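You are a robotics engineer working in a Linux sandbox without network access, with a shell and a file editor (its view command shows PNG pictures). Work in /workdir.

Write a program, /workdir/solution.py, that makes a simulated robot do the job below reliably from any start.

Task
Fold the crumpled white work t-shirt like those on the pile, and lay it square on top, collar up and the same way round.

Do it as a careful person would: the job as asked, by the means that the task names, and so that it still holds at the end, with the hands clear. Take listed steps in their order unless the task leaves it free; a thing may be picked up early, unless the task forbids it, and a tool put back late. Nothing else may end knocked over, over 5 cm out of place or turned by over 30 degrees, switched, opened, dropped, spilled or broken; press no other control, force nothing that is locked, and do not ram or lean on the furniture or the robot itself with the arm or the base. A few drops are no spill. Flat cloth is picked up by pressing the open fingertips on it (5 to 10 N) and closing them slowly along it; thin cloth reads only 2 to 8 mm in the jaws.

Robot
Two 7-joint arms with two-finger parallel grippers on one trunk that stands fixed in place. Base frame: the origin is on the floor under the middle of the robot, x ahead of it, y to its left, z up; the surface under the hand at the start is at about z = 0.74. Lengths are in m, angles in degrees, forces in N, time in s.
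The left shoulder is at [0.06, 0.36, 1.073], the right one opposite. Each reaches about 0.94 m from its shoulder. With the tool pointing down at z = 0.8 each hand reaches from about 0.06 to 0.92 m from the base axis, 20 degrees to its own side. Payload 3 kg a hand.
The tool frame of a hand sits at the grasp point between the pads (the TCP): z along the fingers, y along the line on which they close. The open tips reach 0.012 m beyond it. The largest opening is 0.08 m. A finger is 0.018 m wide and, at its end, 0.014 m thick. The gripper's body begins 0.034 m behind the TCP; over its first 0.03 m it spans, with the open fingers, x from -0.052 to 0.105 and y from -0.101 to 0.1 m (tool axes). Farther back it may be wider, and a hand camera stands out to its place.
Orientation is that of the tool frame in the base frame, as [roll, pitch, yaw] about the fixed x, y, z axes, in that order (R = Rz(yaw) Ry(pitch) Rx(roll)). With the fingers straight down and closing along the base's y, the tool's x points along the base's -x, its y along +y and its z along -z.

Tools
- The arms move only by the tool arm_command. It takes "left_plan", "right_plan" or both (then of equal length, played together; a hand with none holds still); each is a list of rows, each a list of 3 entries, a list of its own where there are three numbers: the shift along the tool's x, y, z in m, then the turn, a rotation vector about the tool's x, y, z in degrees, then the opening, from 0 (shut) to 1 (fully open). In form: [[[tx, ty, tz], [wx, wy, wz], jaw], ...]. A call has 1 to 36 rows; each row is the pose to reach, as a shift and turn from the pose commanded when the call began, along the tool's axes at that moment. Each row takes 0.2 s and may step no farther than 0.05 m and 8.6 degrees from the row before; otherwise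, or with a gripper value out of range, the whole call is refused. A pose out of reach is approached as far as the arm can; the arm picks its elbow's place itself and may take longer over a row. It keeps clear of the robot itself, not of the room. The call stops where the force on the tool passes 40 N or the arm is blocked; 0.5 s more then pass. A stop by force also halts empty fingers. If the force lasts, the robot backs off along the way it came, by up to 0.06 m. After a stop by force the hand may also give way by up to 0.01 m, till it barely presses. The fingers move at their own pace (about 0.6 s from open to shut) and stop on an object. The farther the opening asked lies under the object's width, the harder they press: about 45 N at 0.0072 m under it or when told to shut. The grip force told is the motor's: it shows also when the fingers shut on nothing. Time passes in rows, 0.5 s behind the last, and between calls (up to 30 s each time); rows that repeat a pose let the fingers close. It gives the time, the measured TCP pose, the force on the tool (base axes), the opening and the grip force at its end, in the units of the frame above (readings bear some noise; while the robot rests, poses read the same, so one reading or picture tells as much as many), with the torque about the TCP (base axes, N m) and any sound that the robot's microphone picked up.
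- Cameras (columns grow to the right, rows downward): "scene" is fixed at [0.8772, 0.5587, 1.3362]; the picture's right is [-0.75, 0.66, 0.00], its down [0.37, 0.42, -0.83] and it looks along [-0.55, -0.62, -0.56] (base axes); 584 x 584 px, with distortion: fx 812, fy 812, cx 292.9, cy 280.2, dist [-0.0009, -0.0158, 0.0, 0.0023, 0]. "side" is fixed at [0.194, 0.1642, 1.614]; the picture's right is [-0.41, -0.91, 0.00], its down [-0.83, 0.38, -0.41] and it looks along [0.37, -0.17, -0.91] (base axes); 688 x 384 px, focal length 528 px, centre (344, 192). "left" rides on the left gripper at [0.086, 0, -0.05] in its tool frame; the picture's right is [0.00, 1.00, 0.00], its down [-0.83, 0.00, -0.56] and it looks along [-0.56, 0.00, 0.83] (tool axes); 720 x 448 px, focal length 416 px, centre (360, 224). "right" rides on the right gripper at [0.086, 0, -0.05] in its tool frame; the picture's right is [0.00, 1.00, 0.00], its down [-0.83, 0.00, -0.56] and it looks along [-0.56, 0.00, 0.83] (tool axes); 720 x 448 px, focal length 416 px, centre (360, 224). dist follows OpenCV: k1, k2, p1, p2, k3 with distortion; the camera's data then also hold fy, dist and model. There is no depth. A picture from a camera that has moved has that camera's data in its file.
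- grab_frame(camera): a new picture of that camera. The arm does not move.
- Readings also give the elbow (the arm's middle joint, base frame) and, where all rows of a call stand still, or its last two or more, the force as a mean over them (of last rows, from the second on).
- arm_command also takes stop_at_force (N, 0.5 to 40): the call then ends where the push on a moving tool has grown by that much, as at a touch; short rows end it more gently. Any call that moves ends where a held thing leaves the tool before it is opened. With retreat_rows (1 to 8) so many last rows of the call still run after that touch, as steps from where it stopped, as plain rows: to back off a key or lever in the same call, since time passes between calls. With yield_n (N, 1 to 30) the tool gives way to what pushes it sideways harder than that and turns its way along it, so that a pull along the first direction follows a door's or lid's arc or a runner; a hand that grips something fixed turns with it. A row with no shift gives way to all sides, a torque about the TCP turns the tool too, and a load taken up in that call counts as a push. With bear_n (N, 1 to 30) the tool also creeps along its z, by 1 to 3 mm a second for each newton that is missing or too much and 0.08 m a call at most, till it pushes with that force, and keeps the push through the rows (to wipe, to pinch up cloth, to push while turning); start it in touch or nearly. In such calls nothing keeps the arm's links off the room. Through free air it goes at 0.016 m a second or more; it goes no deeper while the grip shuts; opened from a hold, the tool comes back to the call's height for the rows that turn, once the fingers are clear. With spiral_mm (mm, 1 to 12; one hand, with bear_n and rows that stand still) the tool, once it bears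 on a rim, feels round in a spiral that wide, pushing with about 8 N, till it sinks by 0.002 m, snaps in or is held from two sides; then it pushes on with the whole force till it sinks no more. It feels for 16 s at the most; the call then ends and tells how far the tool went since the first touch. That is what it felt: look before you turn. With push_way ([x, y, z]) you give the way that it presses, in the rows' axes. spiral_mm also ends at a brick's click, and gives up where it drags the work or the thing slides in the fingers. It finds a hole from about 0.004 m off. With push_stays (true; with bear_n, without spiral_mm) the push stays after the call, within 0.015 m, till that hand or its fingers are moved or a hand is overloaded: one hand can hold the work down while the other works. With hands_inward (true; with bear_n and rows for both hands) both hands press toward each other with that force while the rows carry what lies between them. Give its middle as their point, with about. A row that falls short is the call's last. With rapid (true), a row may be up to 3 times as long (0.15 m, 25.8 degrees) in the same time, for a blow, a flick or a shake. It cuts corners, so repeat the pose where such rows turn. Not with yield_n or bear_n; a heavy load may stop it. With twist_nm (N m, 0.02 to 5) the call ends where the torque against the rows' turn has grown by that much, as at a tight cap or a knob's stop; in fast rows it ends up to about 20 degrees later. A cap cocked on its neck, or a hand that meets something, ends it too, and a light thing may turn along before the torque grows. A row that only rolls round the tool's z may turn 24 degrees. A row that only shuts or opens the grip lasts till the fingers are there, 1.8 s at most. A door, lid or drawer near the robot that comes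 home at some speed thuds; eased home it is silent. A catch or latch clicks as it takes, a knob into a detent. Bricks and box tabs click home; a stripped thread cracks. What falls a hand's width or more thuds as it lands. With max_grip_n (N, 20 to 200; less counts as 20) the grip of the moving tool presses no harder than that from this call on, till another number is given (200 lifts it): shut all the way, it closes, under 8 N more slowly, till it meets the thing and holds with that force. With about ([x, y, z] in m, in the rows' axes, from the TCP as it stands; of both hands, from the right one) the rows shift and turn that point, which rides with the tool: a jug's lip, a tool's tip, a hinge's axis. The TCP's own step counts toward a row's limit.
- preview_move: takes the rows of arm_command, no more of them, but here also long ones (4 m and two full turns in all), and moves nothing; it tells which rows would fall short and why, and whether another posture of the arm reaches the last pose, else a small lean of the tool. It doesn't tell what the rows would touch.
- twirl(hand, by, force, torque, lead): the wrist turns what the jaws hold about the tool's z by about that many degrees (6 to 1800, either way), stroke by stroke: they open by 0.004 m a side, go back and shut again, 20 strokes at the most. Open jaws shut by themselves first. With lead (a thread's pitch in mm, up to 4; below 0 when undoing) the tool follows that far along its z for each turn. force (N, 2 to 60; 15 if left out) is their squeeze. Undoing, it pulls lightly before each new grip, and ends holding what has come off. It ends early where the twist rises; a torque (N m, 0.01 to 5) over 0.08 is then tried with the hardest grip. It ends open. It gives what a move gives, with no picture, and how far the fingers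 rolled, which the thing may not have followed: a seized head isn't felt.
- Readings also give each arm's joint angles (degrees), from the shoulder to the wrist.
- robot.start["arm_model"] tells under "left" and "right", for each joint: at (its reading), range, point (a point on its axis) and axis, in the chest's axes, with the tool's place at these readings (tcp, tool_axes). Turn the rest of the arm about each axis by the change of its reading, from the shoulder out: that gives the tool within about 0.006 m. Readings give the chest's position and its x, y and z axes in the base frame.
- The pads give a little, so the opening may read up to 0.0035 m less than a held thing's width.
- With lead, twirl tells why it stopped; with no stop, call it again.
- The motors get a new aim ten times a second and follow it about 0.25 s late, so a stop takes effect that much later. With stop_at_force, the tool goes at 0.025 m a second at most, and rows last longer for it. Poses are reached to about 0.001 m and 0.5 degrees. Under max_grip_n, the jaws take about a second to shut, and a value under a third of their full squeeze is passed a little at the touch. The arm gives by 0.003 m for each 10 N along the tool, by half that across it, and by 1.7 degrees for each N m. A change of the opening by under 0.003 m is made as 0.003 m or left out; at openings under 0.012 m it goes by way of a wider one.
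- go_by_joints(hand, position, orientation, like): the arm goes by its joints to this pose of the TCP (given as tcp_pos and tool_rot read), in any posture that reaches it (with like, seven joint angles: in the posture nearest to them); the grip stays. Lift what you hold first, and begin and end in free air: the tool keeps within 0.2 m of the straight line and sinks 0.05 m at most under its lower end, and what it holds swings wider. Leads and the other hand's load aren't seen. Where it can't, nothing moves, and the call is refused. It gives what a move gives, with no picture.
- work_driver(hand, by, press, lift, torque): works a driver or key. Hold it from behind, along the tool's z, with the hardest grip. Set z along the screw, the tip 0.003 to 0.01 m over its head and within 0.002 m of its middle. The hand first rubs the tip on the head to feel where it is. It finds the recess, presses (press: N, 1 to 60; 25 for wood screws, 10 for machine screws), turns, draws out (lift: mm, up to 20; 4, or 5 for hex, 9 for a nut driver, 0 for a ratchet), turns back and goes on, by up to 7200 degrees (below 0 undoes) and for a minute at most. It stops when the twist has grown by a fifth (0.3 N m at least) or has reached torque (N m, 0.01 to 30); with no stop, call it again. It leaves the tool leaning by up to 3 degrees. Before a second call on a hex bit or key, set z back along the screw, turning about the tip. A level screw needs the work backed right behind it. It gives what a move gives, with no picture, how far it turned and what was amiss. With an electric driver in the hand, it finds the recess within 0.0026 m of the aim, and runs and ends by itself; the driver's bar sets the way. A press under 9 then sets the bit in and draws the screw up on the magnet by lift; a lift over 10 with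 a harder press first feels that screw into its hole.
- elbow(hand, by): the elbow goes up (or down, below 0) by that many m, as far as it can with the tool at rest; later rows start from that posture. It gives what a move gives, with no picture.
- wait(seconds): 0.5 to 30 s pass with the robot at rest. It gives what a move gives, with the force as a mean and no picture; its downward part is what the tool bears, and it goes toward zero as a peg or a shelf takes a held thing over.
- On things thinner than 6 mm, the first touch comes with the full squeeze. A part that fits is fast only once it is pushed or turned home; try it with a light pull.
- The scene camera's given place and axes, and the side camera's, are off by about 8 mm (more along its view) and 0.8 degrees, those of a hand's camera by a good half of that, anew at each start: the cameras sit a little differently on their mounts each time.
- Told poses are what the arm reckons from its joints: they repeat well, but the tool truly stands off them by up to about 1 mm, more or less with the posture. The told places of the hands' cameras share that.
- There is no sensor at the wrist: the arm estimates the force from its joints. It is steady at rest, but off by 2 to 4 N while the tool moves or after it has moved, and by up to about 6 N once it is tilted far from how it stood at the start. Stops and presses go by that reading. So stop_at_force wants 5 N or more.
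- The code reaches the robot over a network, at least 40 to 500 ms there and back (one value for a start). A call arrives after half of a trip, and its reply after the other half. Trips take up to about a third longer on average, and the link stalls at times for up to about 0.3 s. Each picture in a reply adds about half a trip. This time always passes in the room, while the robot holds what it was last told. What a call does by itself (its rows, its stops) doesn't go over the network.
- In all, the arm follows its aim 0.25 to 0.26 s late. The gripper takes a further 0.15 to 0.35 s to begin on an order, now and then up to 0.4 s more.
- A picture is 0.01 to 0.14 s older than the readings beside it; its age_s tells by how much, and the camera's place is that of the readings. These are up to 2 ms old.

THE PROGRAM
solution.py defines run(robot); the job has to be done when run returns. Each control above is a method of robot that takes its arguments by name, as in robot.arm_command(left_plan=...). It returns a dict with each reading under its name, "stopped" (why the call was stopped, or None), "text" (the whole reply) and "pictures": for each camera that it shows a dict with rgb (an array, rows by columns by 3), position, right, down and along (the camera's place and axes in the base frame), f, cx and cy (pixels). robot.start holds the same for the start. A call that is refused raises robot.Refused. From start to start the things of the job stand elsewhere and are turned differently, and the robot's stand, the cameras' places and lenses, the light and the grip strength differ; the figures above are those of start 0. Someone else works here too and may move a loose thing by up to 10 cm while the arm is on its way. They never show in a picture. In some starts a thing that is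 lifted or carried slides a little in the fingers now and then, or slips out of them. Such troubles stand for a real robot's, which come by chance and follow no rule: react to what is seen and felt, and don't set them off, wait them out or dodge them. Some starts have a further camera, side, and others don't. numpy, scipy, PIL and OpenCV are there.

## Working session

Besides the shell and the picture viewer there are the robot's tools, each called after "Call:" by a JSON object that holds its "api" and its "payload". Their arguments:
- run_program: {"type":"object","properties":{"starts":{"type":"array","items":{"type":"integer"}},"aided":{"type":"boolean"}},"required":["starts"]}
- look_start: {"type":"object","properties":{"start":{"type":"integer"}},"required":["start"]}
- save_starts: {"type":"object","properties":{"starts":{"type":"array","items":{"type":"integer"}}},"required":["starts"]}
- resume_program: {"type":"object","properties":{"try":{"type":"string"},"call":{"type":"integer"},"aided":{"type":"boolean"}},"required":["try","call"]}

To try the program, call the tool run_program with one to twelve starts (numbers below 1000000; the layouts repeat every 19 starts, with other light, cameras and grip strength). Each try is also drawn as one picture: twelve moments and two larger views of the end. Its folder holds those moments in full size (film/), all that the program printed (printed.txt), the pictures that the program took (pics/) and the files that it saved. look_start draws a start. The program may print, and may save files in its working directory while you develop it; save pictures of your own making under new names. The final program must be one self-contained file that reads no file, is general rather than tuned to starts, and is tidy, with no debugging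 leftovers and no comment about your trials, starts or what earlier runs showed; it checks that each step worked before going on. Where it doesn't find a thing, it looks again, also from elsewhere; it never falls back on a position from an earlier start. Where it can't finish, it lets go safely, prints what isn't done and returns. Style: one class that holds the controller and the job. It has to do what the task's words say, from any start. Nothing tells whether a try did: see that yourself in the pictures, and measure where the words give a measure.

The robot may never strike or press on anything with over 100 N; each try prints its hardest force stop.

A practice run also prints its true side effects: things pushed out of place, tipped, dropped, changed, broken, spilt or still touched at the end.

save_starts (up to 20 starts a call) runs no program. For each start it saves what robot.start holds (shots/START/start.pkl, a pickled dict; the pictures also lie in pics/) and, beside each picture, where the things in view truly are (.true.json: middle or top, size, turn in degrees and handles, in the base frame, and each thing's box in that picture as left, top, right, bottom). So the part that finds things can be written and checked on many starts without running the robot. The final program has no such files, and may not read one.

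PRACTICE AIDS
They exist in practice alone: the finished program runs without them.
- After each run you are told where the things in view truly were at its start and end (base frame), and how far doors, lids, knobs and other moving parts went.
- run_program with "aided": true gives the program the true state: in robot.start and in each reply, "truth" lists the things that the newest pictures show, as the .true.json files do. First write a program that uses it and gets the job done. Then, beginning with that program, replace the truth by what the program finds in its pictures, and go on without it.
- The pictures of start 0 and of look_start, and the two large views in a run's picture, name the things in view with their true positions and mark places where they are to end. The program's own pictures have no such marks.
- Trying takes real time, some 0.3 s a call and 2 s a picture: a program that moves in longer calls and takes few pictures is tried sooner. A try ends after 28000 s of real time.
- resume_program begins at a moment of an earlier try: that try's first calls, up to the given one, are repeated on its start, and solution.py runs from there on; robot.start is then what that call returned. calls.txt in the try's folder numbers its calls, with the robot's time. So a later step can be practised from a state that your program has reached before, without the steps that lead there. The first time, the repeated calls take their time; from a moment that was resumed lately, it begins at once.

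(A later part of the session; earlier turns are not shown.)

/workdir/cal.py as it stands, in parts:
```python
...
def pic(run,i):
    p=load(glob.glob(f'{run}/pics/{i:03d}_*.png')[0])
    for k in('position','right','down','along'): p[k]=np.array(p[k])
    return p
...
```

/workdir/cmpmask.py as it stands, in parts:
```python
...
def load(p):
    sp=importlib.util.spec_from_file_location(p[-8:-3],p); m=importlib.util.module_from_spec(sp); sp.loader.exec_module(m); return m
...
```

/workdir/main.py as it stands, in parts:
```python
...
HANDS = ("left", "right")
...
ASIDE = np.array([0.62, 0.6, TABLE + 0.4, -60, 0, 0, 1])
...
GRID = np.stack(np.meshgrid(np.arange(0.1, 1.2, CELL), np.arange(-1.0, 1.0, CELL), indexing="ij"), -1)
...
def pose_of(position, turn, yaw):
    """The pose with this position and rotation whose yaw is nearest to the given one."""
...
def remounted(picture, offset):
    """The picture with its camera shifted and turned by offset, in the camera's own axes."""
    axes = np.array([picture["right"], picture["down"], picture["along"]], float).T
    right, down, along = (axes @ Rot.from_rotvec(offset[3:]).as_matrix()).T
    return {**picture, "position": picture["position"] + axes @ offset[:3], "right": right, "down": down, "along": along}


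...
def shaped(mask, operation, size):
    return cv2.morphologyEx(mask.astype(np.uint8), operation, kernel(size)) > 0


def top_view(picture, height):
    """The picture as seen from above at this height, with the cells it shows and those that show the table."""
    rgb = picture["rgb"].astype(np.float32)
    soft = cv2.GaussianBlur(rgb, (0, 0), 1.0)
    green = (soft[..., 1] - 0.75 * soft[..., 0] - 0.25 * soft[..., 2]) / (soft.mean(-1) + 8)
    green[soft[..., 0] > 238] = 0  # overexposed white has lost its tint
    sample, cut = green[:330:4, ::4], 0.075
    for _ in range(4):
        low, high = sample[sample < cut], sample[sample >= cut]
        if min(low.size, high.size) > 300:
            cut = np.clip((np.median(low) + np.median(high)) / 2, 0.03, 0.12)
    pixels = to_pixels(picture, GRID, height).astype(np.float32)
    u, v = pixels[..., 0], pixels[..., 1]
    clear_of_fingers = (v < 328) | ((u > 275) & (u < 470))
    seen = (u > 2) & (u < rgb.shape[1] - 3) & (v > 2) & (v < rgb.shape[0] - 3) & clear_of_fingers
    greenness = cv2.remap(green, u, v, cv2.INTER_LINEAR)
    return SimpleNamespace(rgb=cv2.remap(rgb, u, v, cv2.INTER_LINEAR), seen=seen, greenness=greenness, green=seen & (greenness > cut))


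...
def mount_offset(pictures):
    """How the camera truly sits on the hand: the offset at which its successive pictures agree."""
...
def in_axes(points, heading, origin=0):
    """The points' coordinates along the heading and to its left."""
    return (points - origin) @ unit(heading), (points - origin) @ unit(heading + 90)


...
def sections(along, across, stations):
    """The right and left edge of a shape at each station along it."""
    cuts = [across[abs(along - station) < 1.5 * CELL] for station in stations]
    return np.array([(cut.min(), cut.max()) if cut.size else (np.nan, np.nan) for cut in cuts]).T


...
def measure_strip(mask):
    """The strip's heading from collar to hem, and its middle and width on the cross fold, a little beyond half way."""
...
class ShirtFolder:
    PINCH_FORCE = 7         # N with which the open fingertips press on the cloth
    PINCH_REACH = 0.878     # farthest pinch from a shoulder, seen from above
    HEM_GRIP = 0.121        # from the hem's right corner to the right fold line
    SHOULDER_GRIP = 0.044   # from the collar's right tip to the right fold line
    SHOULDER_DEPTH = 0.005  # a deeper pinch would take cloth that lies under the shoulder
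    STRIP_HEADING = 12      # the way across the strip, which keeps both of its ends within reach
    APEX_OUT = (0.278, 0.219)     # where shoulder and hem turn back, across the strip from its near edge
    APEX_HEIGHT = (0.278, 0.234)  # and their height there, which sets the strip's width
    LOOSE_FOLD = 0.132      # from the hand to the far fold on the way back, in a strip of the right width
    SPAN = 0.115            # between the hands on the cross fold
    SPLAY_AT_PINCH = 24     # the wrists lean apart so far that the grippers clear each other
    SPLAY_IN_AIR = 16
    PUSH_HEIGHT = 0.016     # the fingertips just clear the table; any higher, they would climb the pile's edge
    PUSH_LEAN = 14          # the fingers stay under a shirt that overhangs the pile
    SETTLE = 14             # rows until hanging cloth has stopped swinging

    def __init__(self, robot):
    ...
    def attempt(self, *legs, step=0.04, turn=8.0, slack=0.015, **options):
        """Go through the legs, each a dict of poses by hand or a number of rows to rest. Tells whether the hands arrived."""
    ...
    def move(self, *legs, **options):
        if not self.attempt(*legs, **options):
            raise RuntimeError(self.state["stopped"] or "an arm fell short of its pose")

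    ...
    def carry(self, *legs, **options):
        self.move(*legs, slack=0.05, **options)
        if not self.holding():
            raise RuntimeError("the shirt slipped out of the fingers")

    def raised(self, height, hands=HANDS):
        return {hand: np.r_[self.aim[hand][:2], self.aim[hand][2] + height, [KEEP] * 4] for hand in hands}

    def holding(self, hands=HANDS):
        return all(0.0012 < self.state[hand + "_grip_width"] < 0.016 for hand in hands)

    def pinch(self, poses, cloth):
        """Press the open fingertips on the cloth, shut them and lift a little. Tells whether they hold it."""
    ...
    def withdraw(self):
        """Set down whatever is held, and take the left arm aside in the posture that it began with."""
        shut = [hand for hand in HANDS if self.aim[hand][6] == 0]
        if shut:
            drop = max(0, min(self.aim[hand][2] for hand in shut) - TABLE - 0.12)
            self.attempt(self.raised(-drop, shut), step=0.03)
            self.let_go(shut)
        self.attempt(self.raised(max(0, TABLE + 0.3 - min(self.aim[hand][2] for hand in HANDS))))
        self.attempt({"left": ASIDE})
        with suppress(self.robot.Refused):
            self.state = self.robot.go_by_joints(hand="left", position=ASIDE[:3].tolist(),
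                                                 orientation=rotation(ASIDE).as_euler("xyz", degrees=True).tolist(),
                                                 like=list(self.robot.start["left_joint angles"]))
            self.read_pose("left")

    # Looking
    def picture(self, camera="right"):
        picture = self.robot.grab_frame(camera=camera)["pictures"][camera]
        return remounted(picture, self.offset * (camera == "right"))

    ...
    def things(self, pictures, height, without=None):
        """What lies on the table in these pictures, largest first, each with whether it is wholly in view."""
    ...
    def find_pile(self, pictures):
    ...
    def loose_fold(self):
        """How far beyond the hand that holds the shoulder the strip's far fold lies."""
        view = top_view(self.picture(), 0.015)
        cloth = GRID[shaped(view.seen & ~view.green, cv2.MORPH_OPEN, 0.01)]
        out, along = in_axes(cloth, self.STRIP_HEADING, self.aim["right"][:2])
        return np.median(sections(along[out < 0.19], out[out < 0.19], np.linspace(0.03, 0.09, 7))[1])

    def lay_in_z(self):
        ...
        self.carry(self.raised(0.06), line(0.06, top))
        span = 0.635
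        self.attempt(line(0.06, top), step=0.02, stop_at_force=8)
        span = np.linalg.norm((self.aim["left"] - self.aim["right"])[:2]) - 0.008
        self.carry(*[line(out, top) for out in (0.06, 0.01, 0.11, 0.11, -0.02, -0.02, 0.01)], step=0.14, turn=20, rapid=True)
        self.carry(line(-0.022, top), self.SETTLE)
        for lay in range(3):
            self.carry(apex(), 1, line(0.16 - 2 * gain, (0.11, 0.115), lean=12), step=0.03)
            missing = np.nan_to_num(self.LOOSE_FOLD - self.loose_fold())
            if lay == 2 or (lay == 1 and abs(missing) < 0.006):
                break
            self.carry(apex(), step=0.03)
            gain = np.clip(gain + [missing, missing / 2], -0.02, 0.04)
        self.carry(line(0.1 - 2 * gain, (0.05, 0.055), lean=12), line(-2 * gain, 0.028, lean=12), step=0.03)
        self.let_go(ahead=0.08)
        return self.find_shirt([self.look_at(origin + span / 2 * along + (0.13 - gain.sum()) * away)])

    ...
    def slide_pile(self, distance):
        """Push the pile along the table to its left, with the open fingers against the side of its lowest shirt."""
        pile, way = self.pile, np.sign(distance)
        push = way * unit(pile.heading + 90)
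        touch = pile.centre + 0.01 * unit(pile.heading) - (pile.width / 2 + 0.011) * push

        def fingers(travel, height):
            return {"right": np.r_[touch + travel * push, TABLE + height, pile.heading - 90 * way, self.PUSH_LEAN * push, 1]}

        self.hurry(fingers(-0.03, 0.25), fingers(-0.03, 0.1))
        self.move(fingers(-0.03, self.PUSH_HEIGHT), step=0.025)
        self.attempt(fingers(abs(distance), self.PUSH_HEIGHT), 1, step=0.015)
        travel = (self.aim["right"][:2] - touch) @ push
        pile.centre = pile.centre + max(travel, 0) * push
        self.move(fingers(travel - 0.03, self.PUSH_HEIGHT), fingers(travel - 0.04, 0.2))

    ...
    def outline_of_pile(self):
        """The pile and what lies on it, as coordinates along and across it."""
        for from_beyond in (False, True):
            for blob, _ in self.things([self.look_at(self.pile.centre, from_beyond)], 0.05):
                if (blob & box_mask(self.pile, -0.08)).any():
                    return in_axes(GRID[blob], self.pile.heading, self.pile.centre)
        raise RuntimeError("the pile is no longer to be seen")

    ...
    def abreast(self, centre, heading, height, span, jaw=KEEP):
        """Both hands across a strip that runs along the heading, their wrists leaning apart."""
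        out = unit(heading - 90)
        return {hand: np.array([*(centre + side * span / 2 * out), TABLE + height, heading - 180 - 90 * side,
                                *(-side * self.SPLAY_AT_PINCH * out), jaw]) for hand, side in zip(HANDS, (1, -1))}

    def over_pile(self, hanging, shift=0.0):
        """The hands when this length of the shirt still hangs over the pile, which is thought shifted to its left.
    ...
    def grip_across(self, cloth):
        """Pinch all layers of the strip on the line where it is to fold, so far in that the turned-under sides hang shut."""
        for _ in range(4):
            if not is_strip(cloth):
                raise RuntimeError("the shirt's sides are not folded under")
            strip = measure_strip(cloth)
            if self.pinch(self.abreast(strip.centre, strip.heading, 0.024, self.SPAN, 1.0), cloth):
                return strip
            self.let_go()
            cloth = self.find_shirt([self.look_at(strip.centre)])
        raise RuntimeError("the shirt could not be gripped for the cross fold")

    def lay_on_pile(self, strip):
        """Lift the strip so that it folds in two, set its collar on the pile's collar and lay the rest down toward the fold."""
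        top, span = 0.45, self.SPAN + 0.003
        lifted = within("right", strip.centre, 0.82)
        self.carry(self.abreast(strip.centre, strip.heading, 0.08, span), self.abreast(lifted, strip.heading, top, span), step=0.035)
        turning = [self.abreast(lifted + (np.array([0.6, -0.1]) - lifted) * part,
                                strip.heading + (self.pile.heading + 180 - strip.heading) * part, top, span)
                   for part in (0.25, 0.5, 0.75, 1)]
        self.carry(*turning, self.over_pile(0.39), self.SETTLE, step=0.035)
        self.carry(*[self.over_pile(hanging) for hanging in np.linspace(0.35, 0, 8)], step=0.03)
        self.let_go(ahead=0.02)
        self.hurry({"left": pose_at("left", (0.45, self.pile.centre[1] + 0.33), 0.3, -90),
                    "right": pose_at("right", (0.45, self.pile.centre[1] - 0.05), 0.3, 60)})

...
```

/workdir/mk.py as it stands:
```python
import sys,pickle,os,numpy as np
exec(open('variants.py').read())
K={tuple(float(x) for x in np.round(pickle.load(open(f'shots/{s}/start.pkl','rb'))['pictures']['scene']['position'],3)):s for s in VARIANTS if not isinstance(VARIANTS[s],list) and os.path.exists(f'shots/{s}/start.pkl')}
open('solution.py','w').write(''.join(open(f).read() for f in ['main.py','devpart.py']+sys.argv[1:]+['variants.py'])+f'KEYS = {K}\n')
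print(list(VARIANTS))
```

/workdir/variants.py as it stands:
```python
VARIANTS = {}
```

View /workdir/v/f.jpg

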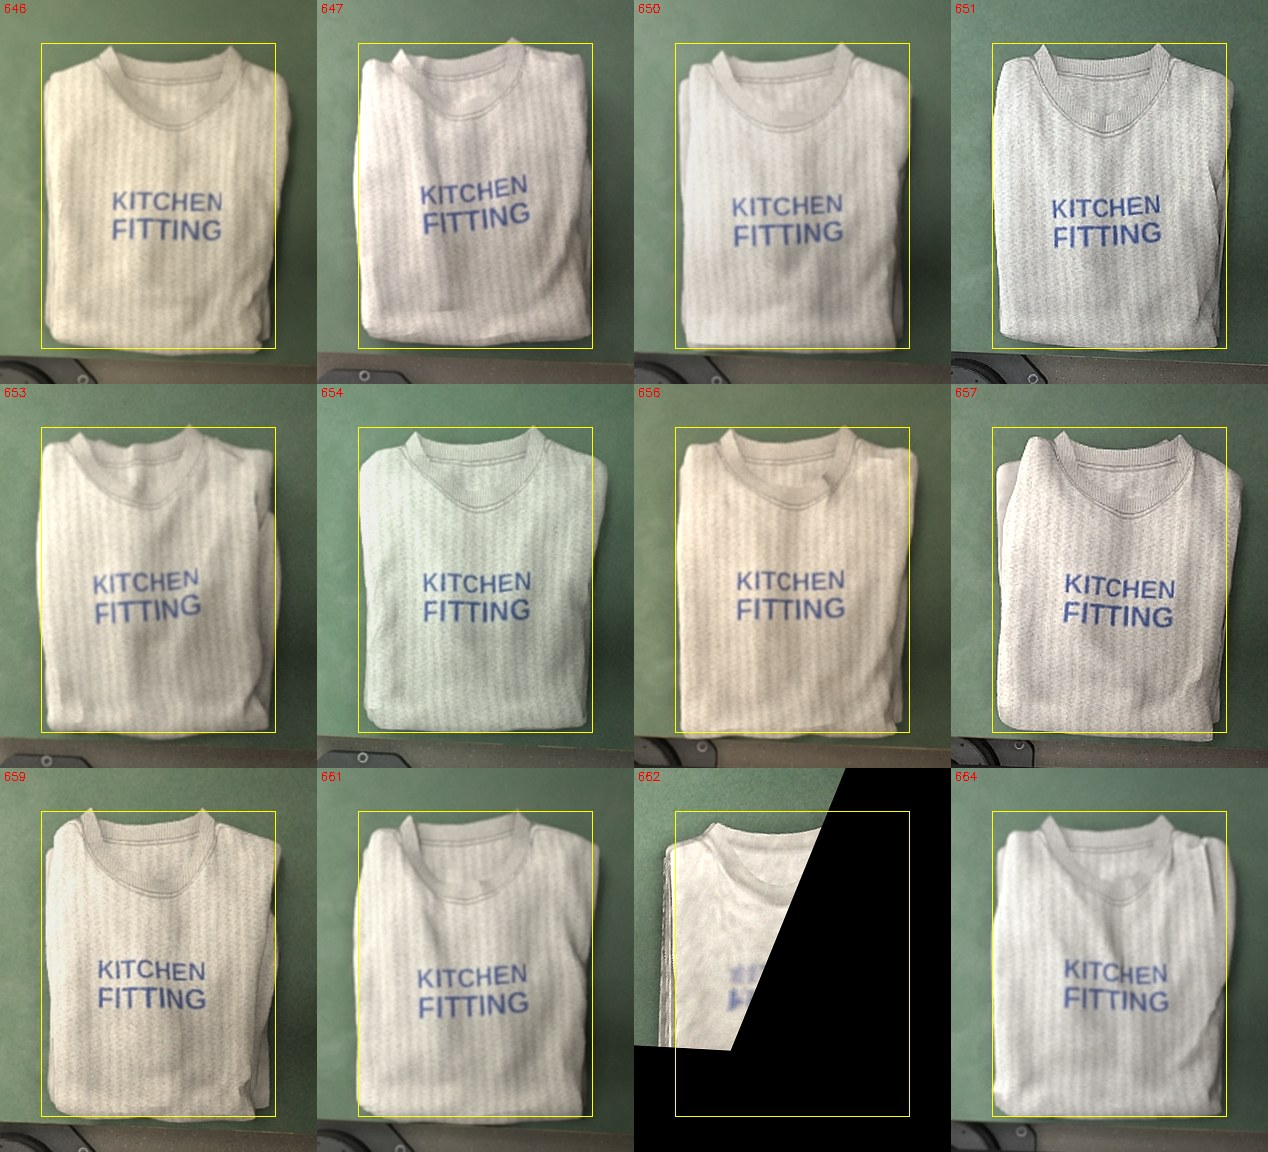

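```bash
cd /workdir; python3 - <<'E'
s=open('main.py').read()
def rep(a,b):
    global s
    assert s.count(a)==1,a
    s=s.replace(a,b)
rep('''    return SimpleNamespace(rgb=cv2.remap(rgb, u, v, cv2.INTER_LINEAR), seen=seen, greenness=greenness, green=seen & (greenness > cut))
''','''    return SimpleNamespace(rgb=cv2.remap(rgb, u, v, cv2.INTER_LINEAR), seen=seen, greenness=greenness, cut=cut,
                           green=seen & (greenness > cut))
''')
rep('''        """How far beyond the hand that holds the shoulder the strip's far fold lies."""
        view = top_view(self.picture(), 0.015)
        cloth = GRID[shaped(view.seen & ~view.green, cv2.MORPH_OPEN, 0.01)]
        out, along = in_axes(cloth, self.STRIP_HEADING, self.aim["right"][:2])
        return np.median(sections(along[out < 0.19], out[out < 0.19], np.linspace(0.03, 0.09, 7))[1])
''','''        """How far beyond the hand that holds the shoulder the strip's far fold lies, there where the table begins."""
        view = top_view(self.picture(), 0.015)
        table = GRID[shaped(view.greenness > view.cut, cv2.MORPH_OPEN, 0.008)]
        out, along = in_axes(table, self.STRIP_HEADING, self.aim["right"][:2])
        edge = sections(along[out > 0.08], out[out > 0.08], np.linspace(0.06, 0.15, 10))[0]
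        return np.nanmedian(edge) if np.isfinite(edge).any() else self.LOOSE_FOLD
''')
rep("LOOSE_FOLD = 0.132 ","LOOSE_FOLD = 0.136 ")
rep("missing = np.nan_to_num(self.LOOSE_FOLD - self.loose_fold())","missing = self.LOOSE_FOLD - self.loose_fold()")
rep("gain = np.clip(gain + [missing, missing / 2], -0.02, 0.04)","gain = np.clip(gain + missing * np.array([0.75, 0.35]), -0.01, 0.035)")
rep('''        self.move(fingers(-0.03, self.PUSH_HEIGHT), step=0.025)
''','''        self.move(fingers(-0.03, self.PUSH_HEIGHT + 0.016), 1, step=0.025)
        self.move(fingers(-0.03, self.PUSH_HEIGHT), step=0.008)
''')
rep('''        """Set down whatever is held, and take the left arm aside in the posture that it began with."""
''','''        """Set down whatever is held, and take the left arm aside."""
''')
rep('''        self.attempt({"left": ASIDE})
        with suppress(self.robot.Refused):
''','''        self.attempt({"left": ASIDE})
        self.unwind()

    def unwind(self):
        """Give the left arm, which stands aside, the posture that it began with: its elbow creeps toward the other arm."""
        with suppress(self.robot.Refused):
''')
rep('''            strip = measure_strip(cloth)
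            if self.pinch(''','''            strip = measure_strip(cloth)
            self.unwind()
            if self.pinch(''')
open('main.py','w').write(s)
E
python3 - <<'E'
import glob,pickle,numpy as np,main as M
from cal import pic
class R: start={h+k:v for h in M.HANDS for k,v in (('_grip_width',.08),('_tcp_pos',[0,0,0]),('_tool_rot',[180,0,180]))}
def P(run,i): p=pic(run,i); p['position']=np.array(p['position']); return p
run='runs/054_start662'
r=sorted(int(p.split('/')[-1][:3]) for p in glob.glob(f'{run}/pics/*_right.png') if '/000_' not in p); print(r,[round(P(run,i)['position'][2],3) for i in r])
off=M.mount_offset([P(run,i) for i in r[:3]]); G=lambda i:M.remounted(P(run,i),off)
z={i:P(run,i)['position'][2] for i in r}; loose=[i for i in r if abs(z[i]-0.899)<0.006 and abs(P(run,i)['along'][1]-0.58)<0.05]
d=M.ShirtFolder(R); d.things([G(i) for i in r[:3]],0.005); k=r.index(loose[-1])
mask=d.things([G(r[k+1])],0.005)[0][0]; d.find_pile([G(r[k+3])]); print(d.pile)
pickle.dump((off,d.table,mask,vars(d.pile)),open('st662.pkl','wb'))
print(pickle.load(open('shots/0/start.pkl','rb'))['left_joint angles'], [pickle.load(open(f,'rb'))['left_joint angles'] for f in glob.glob('shots/*/start.pkl')[:8]])
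E
ls pics | head -3; ls runs/054_start662/pics
```

```text
[2, 4, 7, 9, 24, 28, 31, 37, 39, 47, 50, 66, 68, 74, 77, 87] [np.float64(1.418), np.float64(1.412), np.float64(1.24), np.float64(0.939), np.float64(0.899), np.float64(0.899), np.float64(0.9), np.float64(1.399), np.float64(1.418), np.float64(1.418), np.float64(0.906), np.float64(1.402), np.float64(1.247), np.float64(1.4), np.float64(1.249), np.float64(1.418)]
namespace(centre=array([ 0.41112263, -0.40494954]), heading=np.float64(2.497011070909193), length=np.float64(0.3602621267936744), width=np.float64(0.2775767523297592))
[-4.4, 1.5, 0.8, 130.8, 0.0, 47.7, -3.6] [[19.1, -4.5, 4.7, 135.1, 0.5, 49.4, 23.5], [5.1, -3.3, 7.0, 121.0, 0.5, 62.3, 11.9], [7.2, -18.1, 8.3, 137.3, 2.9, 60.6, 13.6], [5.8, 3.4, 3.1, 119.2, -0.2, 57.4, 9.0], [6.6, 1.1, 3.0, 122.7, -0.3, 56.1, 9.7], [3.8, -18.6, 5.9, 136.3, 2.2, 62.1, 8.2], [8.3, -18.6, 6.5, 147.7, 2.7, 51.0, 12.9], [8.8, 9.8, 4.9, 103.8, -0.9, 66.5, 13.9]]
000_left.json
000_left.png
000_right.json
000_right.png
000_scene.json
000_scene.png
000_side.json
000_side.png
002_right.json
002_right.png
004_right.json
004_right.png
007_right.json
007_right.png
009_right.json
009_right.png
010_left.json
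010_left.png
024_right.json
024_right.png
028_right.json
028_right.png
031_right.json
031_right.png
037_right.json
037_right.png
039_right.json
039_right.png
047_right.json
047_right.png
049_left.json
049_left.png
050_right.json
050_right.png
066_right.json
066_right.png
068_right.json
068_right.png
074_right.json
074_right.png
077_right.json
077_right.png
087_right.json
087_right.png
```

```bash
cd /workdir; python3 - <<'E'
import pickle,numpy as np,zlib,base64
off,table,mask,pile=pickle.load(open('st662.pkl','rb'))
enc=lambda m:base64.b64encode(zlib.compress(np.packbits(m).tobytes())).decode()
open('exp059.py','w').write(f'''
import zlib, base64
def dec(t): return np.unpackbits(np.frombuffer(zlib.decompress(base64.b64decode(t)), np.uint8))[:GRID[..., 0].size].reshape(GRID.shape[:2]) > 0
class D(ShirtFolder):
    def attempt(self, *legs, **o):
        ok = super().attempt(*legs, **o); self.show(ok); return ok
    def show(self, ok=''):
        s = self.state
        print(s['time'], ok, (s['stopped'] or '')[:60], *[f"| {{h[0]}} {{np.round(s[h+'_tcp_pos'],2)}} q={{np.round(s[h+'_joint angles']).astype(int).tolist()}} e={{np.round(s[h+'_elbow'],2)}}" for h in HANDS])
def run(robot):
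    d = D.__new__(D); d.robot = robot; d.state = s = robot.start; d.offset = np.array({off.tolist()}); d.table = dec("{enc(table)}"); cloth = dec("{enc(mask)}")
    d.pile = SimpleNamespace(centre=np.array({pile['centre'].tolist()}), heading={float(pile['heading'])}, length={float(pile['length'])}, width={float(pile['width'])}); d.pile_home = None
    d.aim = {{h: pose_of(np.array(s[h + '_tcp_pos']), Rot.from_euler('xyz', s[h + '_tool_rot'], degrees=True), y) for h, y in (('left', -60), ('right', 0))}}
    for h in HANDS: d.aim[h][6] = 1
    d.show()
    robot.start['left_joint angles'] = [-4.4, 1.5, 0.8, 130.8, 0.0, 47.7, -3.6]
    d.unwind(); d.show()
    try: d.lay_on_pile(d.grip_across(cloth)); print([(x.min(), x.max()) for x in d.outline_of_pile()])
    except RuntimeError as e: print(e)
''')
E
cat main.py exp059.py > solution.py
```

```text
(no output)
```

Call:
{"api": "resume_program", "payload": {"try": "054_start662", "call": 36}}

```text
start 662: the program ran to its end; ended at 120 s after 16 calls; force stops 0; side effects: none; picture: runs/059_start662/film.png
truly, at the start (base frame, m): white work t-shirt middle [0.532, 0.088, 0.752], its own corners (two of the hem, then the upper outer ends) [[0.263, 0.282, 0.742], [0.311, -0.139, 0.742], [0.687, -0.207, 0.757], [0.638, 0.357, 0.741]], the middle of its top edge [0.685, 0.092, 0.745], 55% lying open; folded white t-shirt middle [0.419, -0.444, 0.769], turned -89.0 degrees; folded white t-shirt middle [0.436, -0.439, 0.749], turned -91.0 degrees
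truly, at the end (base frame, m): white work t-shirt middle [0.397, -0.412, 0.795], its own corners (two of the hem, then the upper outer ends) [[0.531, -0.361, 0.784], [0.504, -0.436, 0.789], [0.509, -0.362, 0.809], [0.501, -0.408, 0.785]], the middle of its top edge [0.579, -0.418, 0.781], 27% lying open
75.6   | l [0.62 0.6  1.14] q=[-9, 9, -15, 97, 2, 74, -85] e=[0.18 0.4  1.37] | r [ 0.36 -0.4   1.34] q=[12, -25, -13, 101, -6, 125, 0] e=[ 0.   -0.39  1.39]
78.6   | l [0.62 0.6  1.14] q=[-70, 14, 52, 97, -11, 75, -76] e=[0.16 0.45 1.37] | r [ 0.36 -0.4   1.34] q=[12, -25, -13, 100, -6, 126, 0] e=[ 0.   -0.39  1.39]
81.7 True  | l [0.69 0.18 0.9 ] q=[-25, 60, 57, 78, -33, 86, -136] e=[0.36 0.42 1.19] | r [0.57 0.16 0.9 ] q=[42, 36, 5, 98, -33, 30, 60] e=[ 0.24 -0.18  1.28]
85.2 True  | l [0.69 0.19 0.76] q=[-22, 70, 51, 76, -39, 76, -136] e=[0.38 0.42 1.13] | r [0.57 0.16 0.76] q=[46, 52, -2, 92, -38, 19, 67] e=[ 0.27 -0.14  1.2 ]
94.3 True  | l [0.68 0.18 0.76] q=[-22, 70, 50, 77, -39, 75, -136] e=[0.38 0.42 1.13] | r [0.58 0.16 0.76] q=[46, 53, -1, 91, -37, 19, 67] e=[ 0.27 -0.14  1.2 ]
95.5 True  | l [0.68 0.18 0.8 ] q=[-23, 67, 52, 79, -37, 77, -136] e=[0.37 0.42 1.15] | r [0.58 0.16 0.8 ] q=[45, 48, 0, 94, -36, 22, 65] e=[ 0.26 -0.15  1.22]
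99.1 True  | l [0.68 0.19 1.18] q=[-2, 54, 52, 25, -27, 128, -142] e=[0.35 0.3  1.22] | r [0.57 0.16 1.19] q=[40, 20, 10, 80, -20, 62, 44] e=[ 0.19 -0.23  1.34]
108.5 True  | l [ 0.6  -0.33  1.18] q=[46, 51, 24, 44, -60, 54, -18] e=[0.24 0.13 1.21] | r [ 0.61 -0.45  1.18] q=[15, -20, -25, 135, 48, 25, -149] e=[ 0.03 -0.4   1.4 ]
113.6 True  | l [ 0.26 -0.35  0.81] q=[43, 54, 33, 95, -48, 19, 15] e=[0.25 0.13 1.2 ] | r [ 0.26 -0.47  0.81] q=[-4, 3, -27, 162, 11, 50, -128] e=[ 0.15 -0.4   1.38]
115.7 True  | l [ 0.28 -0.35  0.9 ] q=[36, 46, 40, 97, -42, 27, 8] e=[0.25 0.16 1.25] | r [ 0.28 -0.47  0.9 ] q=[-5, -14, -26, 160, 2, 67, -117] e=[ 0.05 -0.4   1.4 ]
117.2 True  | l [ 0.45 -0.07  1.04] q=[-12, 16, 65, 114, -17, 60, -30] e=[0.2  0.31 1.37] | r [ 0.45 -0.45  1.04] q=[-5, -24, -8, 148, -4, 56, -71] e=[ 0.01 -0.37  1.4 ]
120.0 True  | l [0.62 0.6  1.14] q=[-49, 9, 28, 98, -4, 74, -80] e=[0.17 0.43 1.37] | r [ 0.36 -0.41  1.34] q=[-16, -25, 6, 101, -2, 125, -12] e=[ 0.01 -0.34  1.39]
[(np.float64(-0.19212566278779114), np.float64(0.18118866476922715)), (np.float64(-0.16077947395538789), np.float64(0.1366821635839317))]
```

```bash
cd /workdir; sed -e 's/^    d.unwind(); d.show()/    d.unwind = lambda: None/' exp059.py > exp060.py; cat main.py exp060.py > solution.py; grep -h -A3 "^\[.*pinch<grip_across" runs/04[89]*/log.txt runs/05[0-2]*/log.txt | grep "pinch<grip_across" | awk 'NR%4==2' | sed -e 's/F=\[[^]]*\]//g' -e 's/w=[^ ]* g=[^ ]*//g' | cut -c1-220 | head -40
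```

```text
[67.3] pinch<grip_across   | l [0.6272, 0.2221, 0.764]   q=[-3, 45, 15, 99, -1, 59, -154] | r [0.5153, 0.1894, 0.763]   q=[56, 50, -7, 97, -34, 16, 68]
[76.7] pinch<grip_across   | l [0.6535, 0.2563, 0.7635]   q=[-15, 52, 27, 92, -15, 64, -152] | r [0.5422, 0.2319, 0.7644]   q=[50, 57, 2, 82, -38, 27, 70]
[70.7] pinch<grip_across   | l [0.6438, 0.2269, 0.7638]   q=[-3, 48, 16, 94, -4, 62, -157] | r [0.5306, 0.2054, 0.7636]   q=[59, 53, -10, 91, -25, 20, 66]
[68.6] pinch<grip_across   | l [0.6484, 0.2185, 0.7633]   q=[2, 48, 11, 92, 0, 63, -159] | r [0.5344, 0.198, 0.7637]   q=[43, 53, 8, 90, -51, 27, 81]
[77.7] pinch<grip_across   | l [0.6495, 0.2914, 0.7632]   q=[-26, 54, 36, 94, -25, 66, -149] | r [0.5368, 0.2685, 0.7637]   q=[57, 62, -4, 73, -26, 30, 65]
[73.0] pinch<grip_across   | l [0.6502, 0.3047, 0.7635]   q=[-24, 53, 32, 93, -21, 66, -153] | r [0.5378, 0.2822, 0.7634]   q=[57, 64, -3, 68, -26, 33, 65]
[71.4] pinch<grip_across   | l [0.6455, 0.1908, 0.7645]   q=[9, 48, 5, 91, 7, 63, -159] | r [0.5337, 0.1648, 0.7642]   q=[48, 49, -1, 98, -45, 19, 76]
[66.8] pinch<grip_across   | l [0.647, 0.1875, 0.7626]   q=[8, 49, 8, 90, 4, 63, -158] | r [0.5335, 0.1669, 0.764]   q=[45, 49, 2, 97, -48, 21, 79]
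[74.6] pinch<grip_across   | l [0.6349, 0.1667, 0.763]   q=[18, 47, -3, 93, 16, 62, -159] | r [0.5244, 0.1359, 0.7641]   q=[41, 46, 4, 104, -56, 16, 80]
[68.8] pinch<grip_across   | l [0.6591, 0.2509, 0.7648]   q=[-10, 51, 22, 90, -11, 65, -155] | r [0.5472, 0.2284, 0.7645]   q=[53, 57, -2, 82, -32, 26, 68]
[73.2] pinch<grip_across   | l [0.6535, 0.1838, 0.7647]   q=[8, 50, 7, 88, 5, 64, -159] | r [0.5417, 0.1635, 0.7642]   q=[54, 50, -7, 98, -34, 16, 70]
[88.7] pinch<grip_across   | l [0.6588, 0.1797, 0.7633]   q=[10, 51, 5, 86, 7, 65, -158] | r [0.5465, 0.1574, 0.7639]   q=[48, 49, -2, 97, -42, 18, 73]
```

Call:
{"api": "resume_program", "payload": {"try": "054_start662", "call": 36}}

```text
start 662: the program ran to its end; ended at 95 s after 7 calls; force stops 0; side effects: work shirt is still touched; picture: runs/060_start662/film.png
truly, at the start (base frame, m): white work t-shirt middle [0.532, 0.088, 0.752], its own corners (two of the hem, then the upper outer ends) [[0.263, 0.282, 0.742], [0.311, -0.139, 0.742], [0.687, -0.207, 0.757], [0.638, 0.357, 0.741]], the middle of its top edge [0.685, 0.092, 0.745], 55% lying open; folded white t-shirt middle [0.419, -0.444, 0.769], turned -89.0 degrees; folded white t-shirt middle [0.436, -0.439, 0.749], turned -91.0 degrees
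truly, at the end (base frame, m): white work t-shirt middle [0.63, 0.169, 0.993], its own corners (two of the hem, then the upper outer ends) [[0.65, 0.19, 0.836], [0.62, 0.187, 0.86], [0.701, 0.161, 0.892], [0.646, 0.184, 0.912]], the middle of its top edge [0.635, 0.147, 0.808], 7% lying open
75.6   | l [0.62 0.6  1.14] q=[-9, 9, -15, 97, 2, 74, -85] e=[0.18 0.4  1.37] | r [ 0.36 -0.4   1.34] q=[12, -25, -13, 101, -6, 125, 0] e=[ 0.01 -0.39  1.39]
78.2 True  | l [0.69 0.18 0.9 ] q=[6, 43, 10, 79, 4, 80, -156] e=[0.33 0.32 1.25] | r [0.57 0.16 0.89] q=[42, 36, 4, 99, -34, 29, 61] e=[ 0.24 -0.18  1.28]
81.8 True  | l [0.69 0.18 0.76] q=[7, 55, 8, 78, 4, 69, -157] e=[0.36 0.31 1.19] | r [0.57 0.16 0.76] q=[46, 52, -2, 93, -38, 19, 67] e=[ 0.27 -0.15  1.2 ]
90.9 True  | l [0.68 0.18 0.76] q=[7, 55, 8, 79, 4, 68, -157] e=[0.36 0.31 1.19] | r [0.58 0.16 0.76] q=[46, 53, -2, 91, -38, 19, 67] e=[ 0.27 -0.14  1.2 ]
92.0 True  | l [0.68 0.18 0.8 ] q=[6, 51, 9, 81, 3, 70, -156] e=[0.35 0.31 1.21] | r [0.58 0.16 0.8 ] q=[45, 48, 0, 94, -36, 22, 65] e=[ 0.27 -0.15  1.22]
95.1 False stopped in row 12 (left hand): the arm was blocked (arm near | l [0.69 0.19 1.15] q=[5, 39, 13, 49, 3, 113, -150] e=[0.32 0.32 1.27] | r [0.57 0.16 1.15] q=[40, 20, 10, 86, -21, 56, 46] e=[ 0.19 -0.23  1.34]
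stopped in row 12 (left hand): the arm was blocked (arm near the other arm); the commanded pose is now the measured one
```

```bash
cd /workdir; python3 - <<'E'
s=open('main.py').read()
def rep(a,b):
    global s
    assert s.count(a)==1,a
    s=s.replace(a,b)
rep('''        """Set down whatever is held, and take the left arm aside."""
''','''        """Set down whatever is held, and take the left arm aside in the posture that it began with."""
''')
rep('''        self.attempt({"left": ASIDE})
        self.unwind()

    def unwind(self):
        """Give the left arm, which stands aside, the posture that it began with: its elbow creeps toward the other arm."""
''','''        self.attempt({"left": ASIDE})
''')
rep('''            self.unwind()
''','')
rep('''        self.carry(self.abreast(strip.centre, strip.heading, 0.08, span), self.abreast(lifted, strip.heading, top, span), step=0.035)
        turning = [self.abreast(lifted + (np.array([0.6, -0.1]) - lifted) * part,
                                strip.heading + (self.pile.heading + 180 - strip.heading) * part, top, span)
                   for part in (0.25, 0.5, 0.75, 1)]
        self.carry(*turning, self.over_pile(0.39), self.SETTLE, step=0.035)
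''','''        turning = [self.abreast(lifted + (np.array([0.6, -0.1]) - lifted) * part,
                                strip.heading + (self.pile.heading + 180 - strip.heading) * part, top, span)
                   for part in (0.12, 0.3, 0.5, 0.75, 1)]
        # The turn begins during the lift, which keeps the left forearm off the right wrist.
        self.attempt(self.abreast(strip.centre, strip.heading, 0.08, span), turning[0], step=0.035)
        self.carry(*turning, self.over_pile(0.39), self.SETTLE, step=0.035)
''')
open('main.py','w').write(s)
E
cat main.py exp060.py > solution.py
```

```text
(no output)
```

Call:
{"api": "resume_program", "payload": {"try": "054_start662", "call": 36}}

```text
start 662: the program ran to its end; ended at 117 s after 14 calls; force stops 0; side effects: none; picture: runs/061_start662/film.png
truly, at the start (base frame, m): white work t-shirt middle [0.532, 0.088, 0.752], its own corners (two of the hem, then the upper outer ends) [[0.263, 0.282, 0.742], [0.311, -0.139, 0.742], [0.687, -0.207, 0.757], [0.638, 0.357, 0.741]], the middle of its top edge [0.685, 0.092, 0.745], 55% lying open; folded white t-shirt middle [0.419, -0.444, 0.769], turned -89.0 degrees; folded white t-shirt middle [0.436, -0.439, 0.749], turned -91.0 degrees
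truly, at the end (base frame, m): white work t-shirt middle [0.394, -0.41, 0.794], its own corners (two of the hem, then the upper outer ends) [[0.528, -0.378, 0.788], [0.512, -0.43, 0.789], [0.51, -0.363, 0.8], [0.479, -0.374, 0.795]], the middle of its top edge [0.582, -0.415, 0.781], 27% lying open
75.6   | l [0.62 0.6  1.14] q=[-9, 9, -15, 97, 2, 74, -85] e=[0.18 0.4  1.37] | r [ 0.36 -0.4   1.34] q=[12, -25, -13, 101, -6, 125, 0] e=[ 0.01 -0.39  1.39]
78.6 True  | l [0.69 0.18 0.9 ] q=[6, 43, 10, 79, 4, 80, -156] e=[0.33 0.32 1.25] | r [0.57 0.16 0.89] q=[42, 36, 4, 99, -33, 29, 61] e=[ 0.24 -0.18  1.28]
82.1 True  | l [0.69 0.18 0.76] q=[7, 55, 8, 78, 4, 69, -157] e=[0.36 0.31 1.19] | r [0.57 0.16 0.76] q=[46, 52, -2, 92, -38, 19, 67] e=[ 0.27 -0.14  1.2 ]
91.8 True  | l [0.68 0.18 0.76] q=[7, 55, 8, 79, 3, 68, -157] e=[0.36 0.31 1.19] | r [0.58 0.16 0.76] q=[46, 53, -2, 91, -37, 19, 67] e=[ 0.27 -0.14  1.2 ]
93.5 True  | l [0.68 0.18 0.8 ] q=[6, 51, 9, 80, 3, 70, -156] e=[0.35 0.31 1.21] | r [0.58 0.16 0.79] q=[45, 48, 0, 94, -36, 22, 65] e=[ 0.27 -0.15  1.22]
96.6 True  | l [0.68 0.16 1.19] q=[6, 40, 14, 41, 7, 117, -138] e=[0.32 0.31 1.26] | r [0.57 0.12 1.19] q=[33, 13, 13, 92, -15, 54, 30] e=[ 0.17 -0.26  1.36]
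105.6 True  | l [ 0.6  -0.33  1.19] q=[57, 48, -3, 46, -38, 47, -22] e=[0.22 0.12 1.22] | r [ 0.61 -0.45  1.19] q=[14, -19, -23, 135, 48, 26, -149] e=[ 0.04 -0.4   1.4 ]
110.9 True  | l [ 0.26 -0.35  0.81] q=[61, 47, 13, 98, -11, 12, -10] e=[0.18 0.1  1.23] | r [ 0.26 -0.47  0.81] q=[-5, 3, -26, 163, 10, 49, -127] e=[ 0.15 -0.4   1.39]
113.0 True  | l [ 0.28 -0.35  0.9 ] q=[56, 38, 17, 100, -9, 21, -12] e=[0.18 0.13 1.27] | r [ 0.28 -0.47  0.9 ] q=[-6, -14, -25, 160, 2, 67, -117] e=[ 0.05 -0.39  1.4 ]
115.1 True  | l [ 0.45 -0.08  1.04] q=[30, 8, 19, 114, -3, 58, -40] e=[0.15 0.28 1.37] | r [ 0.45 -0.46  1.04] q=[-8, -23, -6, 148, -3, 56, -72] e=[ 0.01 -0.36  1.4 ]
117.0 True  | l [0.62 0.6  1.14] q=[-6, 9, -19, 98, 4, 74, -86] e=[0.18 0.4  1.37] | r [ 0.36 -0.41  1.34] q=[-18, -25, 8, 101, -1, 125, -12] e=[ 0.01 -0.33  1.39]
[(np.float64(-0.19125431738172397), np.float64(0.17945196739964742)), (np.float64(-0.15878137296398798), np.float64(0.13798318825047784))]
```

```bash
cd /workdir; python3 - <<'E'
s=open('main.py').read()
def rep(a,b):
    global s
    assert s.count(a)==1,a
    s=s.replace(a,b)
rep('''        self.move(*legs, slack=0.05, **options)
        if not self.holding():
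''','''        self.move(*legs, slack=0.05, **options)
        self.check_hold()

    def check_hold(self):
        if not self.holding():
''')
rep('''turning[0], step=0.035)
''','''turning[0], step=0.035)
        self.check_hold()
''')
open('main.py','w').write(s)
E
python3 mk.py >/dev/null; timeout 300 python3 mock2.py 3 2>&1 | tail -5; cp main.py solution.py; cp main.py dev/main_062.py; python3 -m pyflakes main.py 2>&1 | head
```

```text
Done: laying the shirt neatly on the pile.
   pushed to [ 0.469 -0.601]
   OUTLINE [-0.173  0.161 -0.136  0.126  0.173  0.134]
Done: leaving the pile in its place.
   time 100 pics 15 gap 0.305
python3.13: No module named pyflakes
```

Call:
{"api": "run_program", "payload": {"starts": [665,666,667,668,670,672,673,674,675,677,681,682]}}

```text
start 665: the program ran to its end; ended at 119 s after 55 calls; force stops 0; side effects: none; picture: runs/062_start665/film.png
truly, at the start (base frame, m): white work t-shirt middle [0.578, 0.126, 0.752], its own corners (two of the hem, then the upper outer ends) [[0.347, 0.364, 0.742], [0.322, -0.059, 0.742], [0.681, -0.191, 0.757], [0.73, 0.374, 0.741]], the middle of its top edge [0.73, 0.104, 0.745], 55% lying open; folded white t-shirt middle [0.469, -0.394, 0.769], turned -89.0 degrees; folded white t-shirt middle [0.486, -0.389, 0.749], turned -91.0 degrees
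truly, at the end (base frame, m): white work t-shirt middle [0.448, -0.397, 0.793], its own corners (two of the hem, then the upper outer ends) [[0.588, -0.325, 0.784], [0.573, -0.436, 0.788], [0.563, -0.369, 0.797], [0.531, -0.332, 0.79]], the middle of its top edge [0.626, -0.383, 0.781], 28% lying open
Done: laying the shirt neatly on the pile.
Done: leaving the pile in its place.

start 666: the program ran to its end; ended at 144 s after 57 calls; force stops 0; side effects: none; picture: runs/062_start666/film.png
truly, at the start (base frame, m): white work t-shirt middle [0.666, 0.024, 0.752], its own corners (two of the hem, then the upper outer ends) [[0.43, 0.258, 0.742], [0.412, -0.166, 0.742], [0.774, -0.291, 0.757], [0.813, 0.274, 0.741]], the middle of its top edge [0.819, 0.005, 0.745], 55% lying open; folded white t-shirt middle [0.569, -0.494, 0.769], turned -89.0 degrees; folded white t-shirt middle [0.586, -0.489, 0.749], turned -91.0 degrees
truly, at the end (base frame, m): white work t-shirt middle [0.562, -0.493, 0.795], its own corners (two of the hem, then the upper outer ends) [[0.714, -0.392, 0.79], [0.676, -0.521, 0.793], [0.672, -0.45, 0.8], [0.631, -0.464, 0.785]], the middle of its top edge [0.74, -0.469, 0.781], 27% lying open
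Done: laying the shirt neatly on the pile.
Done: leaving the pile in its place.

start 667: the program ran to its end; ended at 136 s after 55 calls; force stops 0; side effects: none; picture: runs/062_start667/film.png
truly, at the start (base frame, m): white work t-shirt middle [0.604, 0.107, 0.752], its own corners (two of the hem, then the upper outer ends) [[0.34, 0.31, 0.742], [0.377, -0.113, 0.742], [0.751, -0.192, 0.757], [0.718, 0.374, 0.741]], the middle of its top edge [0.757, 0.107, 0.745], 55% lying open; folded white t-shirt middle [0.519, -0.444, 0.769], turned -89.0 degrees; folded white t-shirt middle [0.536, -0.439, 0.749], turned -91.0 degrees
truly, at the end (base frame, m): white work t-shirt middle [0.507, -0.451, 0.793], its own corners (two of the hem, then the upper outer ends) [[0.662, -0.381, 0.789], [0.623, -0.486, 0.788], [0.615, -0.395, 0.804], [0.588, -0.424, 0.794]], the middle of its top edge [0.685, -0.432, 0.781], 28% lying open
Done: laying the shirt neatly on the pile.
Done: leaving the pile in its place.

start 668: the program ran to its end; ended at 147 s after 55 calls; force stops 0; side effects: none; picture: runs/062_start668/film.png
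truly, at the start (base frame, m): white work t-shirt middle [0.567, -0.074, 0.752], its own corners (two of the hem, then the upper outer ends) [[0.334, 0.163, 0.742], [0.31, -0.261, 0.742], [0.669, -0.391, 0.757], [0.717, 0.173, 0.741]], the middle of its top edge [0.719, -0.096, 0.745], 55% lying open; folded white t-shirt middle [0.469, -0.594, 0.769], turned -89.0 degrees; folded white t-shirt middle [0.486, -0.589, 0.749], turned -91.0 degrees
truly, at the end (base frame, m): white work t-shirt middle [0.464, -0.595, 0.793], its own corners (two of the hem, then the upper outer ends) [[0.578, -0.512, 0.785], [0.577, -0.639, 0.784], [0.581, -0.574, 0.786], [0.541, -0.559, 0.792]], the middle of its top edge [0.642, -0.567, 0.781], 30% lying open
Done: laying the shirt neatly on the pile.
Done: leaving the pile in its place.

start 670: the program ran to its end; ended at 121 s after 55 calls; force stops 0; side effects: none; picture: runs/062_start670/film.png
truly, at the start (base frame, m): white work t-shirt middle [0.554, 0.088, 0.752], its own corners (two of the hem, then the upper outer ends) [[0.28, 0.275, 0.742], [0.34, -0.145, 0.742], [0.718, -0.202, 0.757], [0.653, 0.361, 0.741]], the middle of its top edge [0.707, 0.097, 0.745], 55% lying open; folded white t-shirt middle [0.469, -0.444, 0.769], turned -89.0 degrees; folded white t-shirt middle [0.486, -0.439, 0.749], turned -91.0 degrees
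truly, at the end (base frame, m): white work t-shirt middle [0.449, -0.445, 0.792], its own corners (two of the hem, then the upper outer ends) [[0.578, -0.394, 0.783], [0.573, -0.491, 0.785], [0.57, -0.4, 0.797], [0.533, -0.401, 0.789]], the middle of its top edge [0.634, -0.42, 0.781], 29% lying open
Done: laying the shirt neatly on the pile.
Done: leaving the pile in its place.

start 672: the program ran to its end; ended at 127 s after 55 calls; force stops 0; side effects: none; picture: runs/062_start672/film.png
truly, at the start (base frame, m): white work t-shirt middle [0.649, 0.069, 0.752], its own corners (two of the hem, then the upper outer ends) [[0.398, 0.288, 0.742], [0.407, -0.136, 0.742], [0.775, -0.239, 0.757], [0.78, 0.328, 0.741]], the middle of its top edge [0.802, 0.059, 0.746], 55% lying open; folded white t-shirt middle [0.569, -0.444, 0.769], turned -89.0 degrees; folded white t-shirt middle [0.586, -0.439, 0.749], turned -91.0 degrees
truly, at the end (base frame, m): white work t-shirt middle [0.568, -0.451, 0.795], its own corners (two of the hem, then the upper outer ends) [[0.721, -0.385, 0.781], [0.685, -0.484, 0.785], [0.675, -0.391, 0.802], [0.653, -0.493, 0.804]], the middle of its top edge [0.743, -0.429, 0.781], 27% lying open
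Done: laying the shirt neatly on the pile.
Done: leaving the pile in its place.

start 673: the program ran to its end; ended at 128 s after 54 calls; force stops 0; side effects: none; picture: runs/062_start673/film.png
truly, at the start (base frame, m): white work t-shirt middle [0.659, 0.081, 0.752], its own corners (two of the hem, then the upper outer ends) [[0.405, 0.296, 0.742], [0.422, -0.128, 0.742], [0.792, -0.224, 0.757], [0.785, 0.343, 0.741]], the middle of its top edge [0.812, 0.074, 0.745], 55% lying open; folded white t-shirt middle [0.569, -0.444, 0.769], turned -89.0 degrees; folded white t-shirt middle [0.586, -0.439, 0.749], turned -91.0 degrees
truly, at the end (base frame, m): white work t-shirt middle [0.56, -0.443, 0.793], its own corners (two of the hem, then the upper outer ends) [[0.698, -0.394, 0.783], [0.692, -0.479, 0.786], [0.665, -0.385, 0.799], [0.641, -0.383, 0.789]], the middle of its top edge [0.743, -0.433, 0.781], 27% lying open
Done: laying the shirt neatly on the pile.
Done: leaving the pile in its place.

start 674: the program ran to its end; ended at 143 s after 58 calls; force stops 0; side effects: none; picture: runs/062_start674/film.png
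truly, at the start (base frame, m): white work t-shirt middle [0.695, 0.155, 0.752], its own corners (two of the hem, then the upper outer ends) [[0.432, 0.358, 0.742], [0.467, -0.065, 0.742], [0.841, -0.144, 0.757], [0.81, 0.421, 0.741]], the middle of its top edge [0.849, 0.154, 0.745], 55% lying open; folded white t-shirt middle [0.569, -0.394, 0.769], turned -89.0 degrees; folded white t-shirt middle [0.586, -0.389, 0.749], turned -91.0 degrees
truly, at the end (base frame, m): white work t-shirt middle [0.561, -0.402, 0.794], its own corners (two of the hem, then the upper outer ends) [[0.685, -0.341, 0.783], [0.695, -0.435, 0.79], [0.673, -0.382, 0.788], [0.636, -0.339, 0.793]], the middle of its top edge [0.742, -0.39, 0.781], 28% lying open
Done: laying the shirt neatly on the pile.
Done: leaving the pile in its place.

start 675: the program ran to its end; ended at 132 s after 55 calls; force stops 0; side effects: none; picture: runs/062_start675/film.png
truly, at the start (base frame, m): white work t-shirt middle [0.537, 0.046, 0.752], its own corners (two of the hem, then the upper outer ends) [[0.305, 0.285, 0.742], [0.28, -0.139, 0.742], [0.639, -0.27, 0.757], [0.688, 0.294, 0.741]], the middle of its top edge [0.689, 0.025, 0.745], 55% lying open
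truly, at the end (base frame, m): white work t-shirt middle [0.4, -0.505, 0.794], its own corners (two of the hem, then the upper outer ends) [[0.535, -0.462, 0.781], [0.514, -0.545, 0.787], [0.534, -0.502, 0.78], [0.479, -0.454, 0.789]], the middle of its top edge [0.588, -0.497, 0.781], 28% lying open
Done: laying the shirt neatly on the pile.
Done: leaving the pile in its place.

start 677: the program ran to its end; ended at 123 s after 57 calls; force stops 0; side effects: none; picture: runs/062_start677/film.png
truly, at the start (base frame, m): white work t-shirt middle [0.514, 0.0, 0.752], its own corners (two of the hem, then the upper outer ends) [[0.236, 0.183, 0.742], [0.303, -0.236, 0.742], [0.682, -0.288, 0.757], [0.609, 0.274, 0.741]], the middle of its top edge [0.667, 0.011, 0.745], 55% lying open; folded white t-shirt middle [0.419, -0.544, 0.769], turned -89.0 degrees; folded white t-shirt middle [0.436, -0.539, 0.749], turned -91.0 degrees
truly, at the end (base frame, m): white work t-shirt middle [0.401, -0.549, 0.795], its own corners (two of the hem, then the upper outer ends) [[0.548, -0.521, 0.781], [0.501, -0.574, 0.786], [0.504, -0.495, 0.803], [0.477, -0.571, 0.797]], the middle of its top edge [0.59, -0.523, 0.781], 28% lying open
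Done: laying the shirt neatly on the pile.
Done: leaving the pile in its place.

start 681: the program ran to its end; ended at 122 s after 55 calls; force stops 0; side effects: none; picture: runs/062_start681/film.png
truly, at the start (base frame, m): white work t-shirt middle [0.532, 0.087, 0.752], its own corners (two of the hem, then the upper outer ends) [[0.263, 0.282, 0.742], [0.311, -0.14, 0.742], [0.687, -0.207, 0.757], [0.638, 0.357, 0.741]], the middle of its top edge [0.685, 0.092, 0.745], 55% lying open; folded white t-shirt middle [0.419, -0.444, 0.769], turned -89.0 degrees; folded white t-shirt middle [0.436, -0.439, 0.749], turned -91.0 degrees
truly, at the end (base frame, m): white work t-shirt middle [0.394, -0.453, 0.794], its own corners (two of the hem, then the upper outer ends) [[0.549, -0.372, 0.783], [0.521, -0.504, 0.783], [0.493, -0.394, 0.797], [0.463, -0.457, 0.789]], the middle of its top edge [0.573, -0.453, 0.781], 27% lying open
Done: laying the shirt neatly on the pile.
Done: leaving the pile in its place.

start 682: the program ran to its end; ended at 122 s after 55 calls; force stops 0; side effects: none; picture: runs/062_start682/film.png
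truly, at the start (base frame, m): white work t-shirt middle [0.567, 0.066, 0.752], its own corners (two of the hem, then the upper outer ends) [[0.336, 0.305, 0.742], [0.309, -0.119, 0.742], [0.668, -0.251, 0.757], [0.719, 0.313, 0.741]], the middle of its top edge [0.718, 0.043, 0.746], 55% lying open; folded white t-shirt middle [0.469, -0.494, 0.769], turned -89.0 degrees; folded white t-shirt middle [0.486, -0.489, 0.749], turned -91.0 degrees
truly, at the end (base frame, m): white work t-shirt middle [0.447, -0.493, 0.796], its own corners (two of the hem, then the upper outer ends) [[0.589, -0.457, 0.782], [0.56, -0.503, 0.799], [0.547, -0.417, 0.815], [0.518, -0.425, 0.791]], the middle of its top edge [0.626, -0.468, 0.781], 26% lying open
Done: laying the shirt neatly on the pile.
Done: leaving the pile in its place.
```

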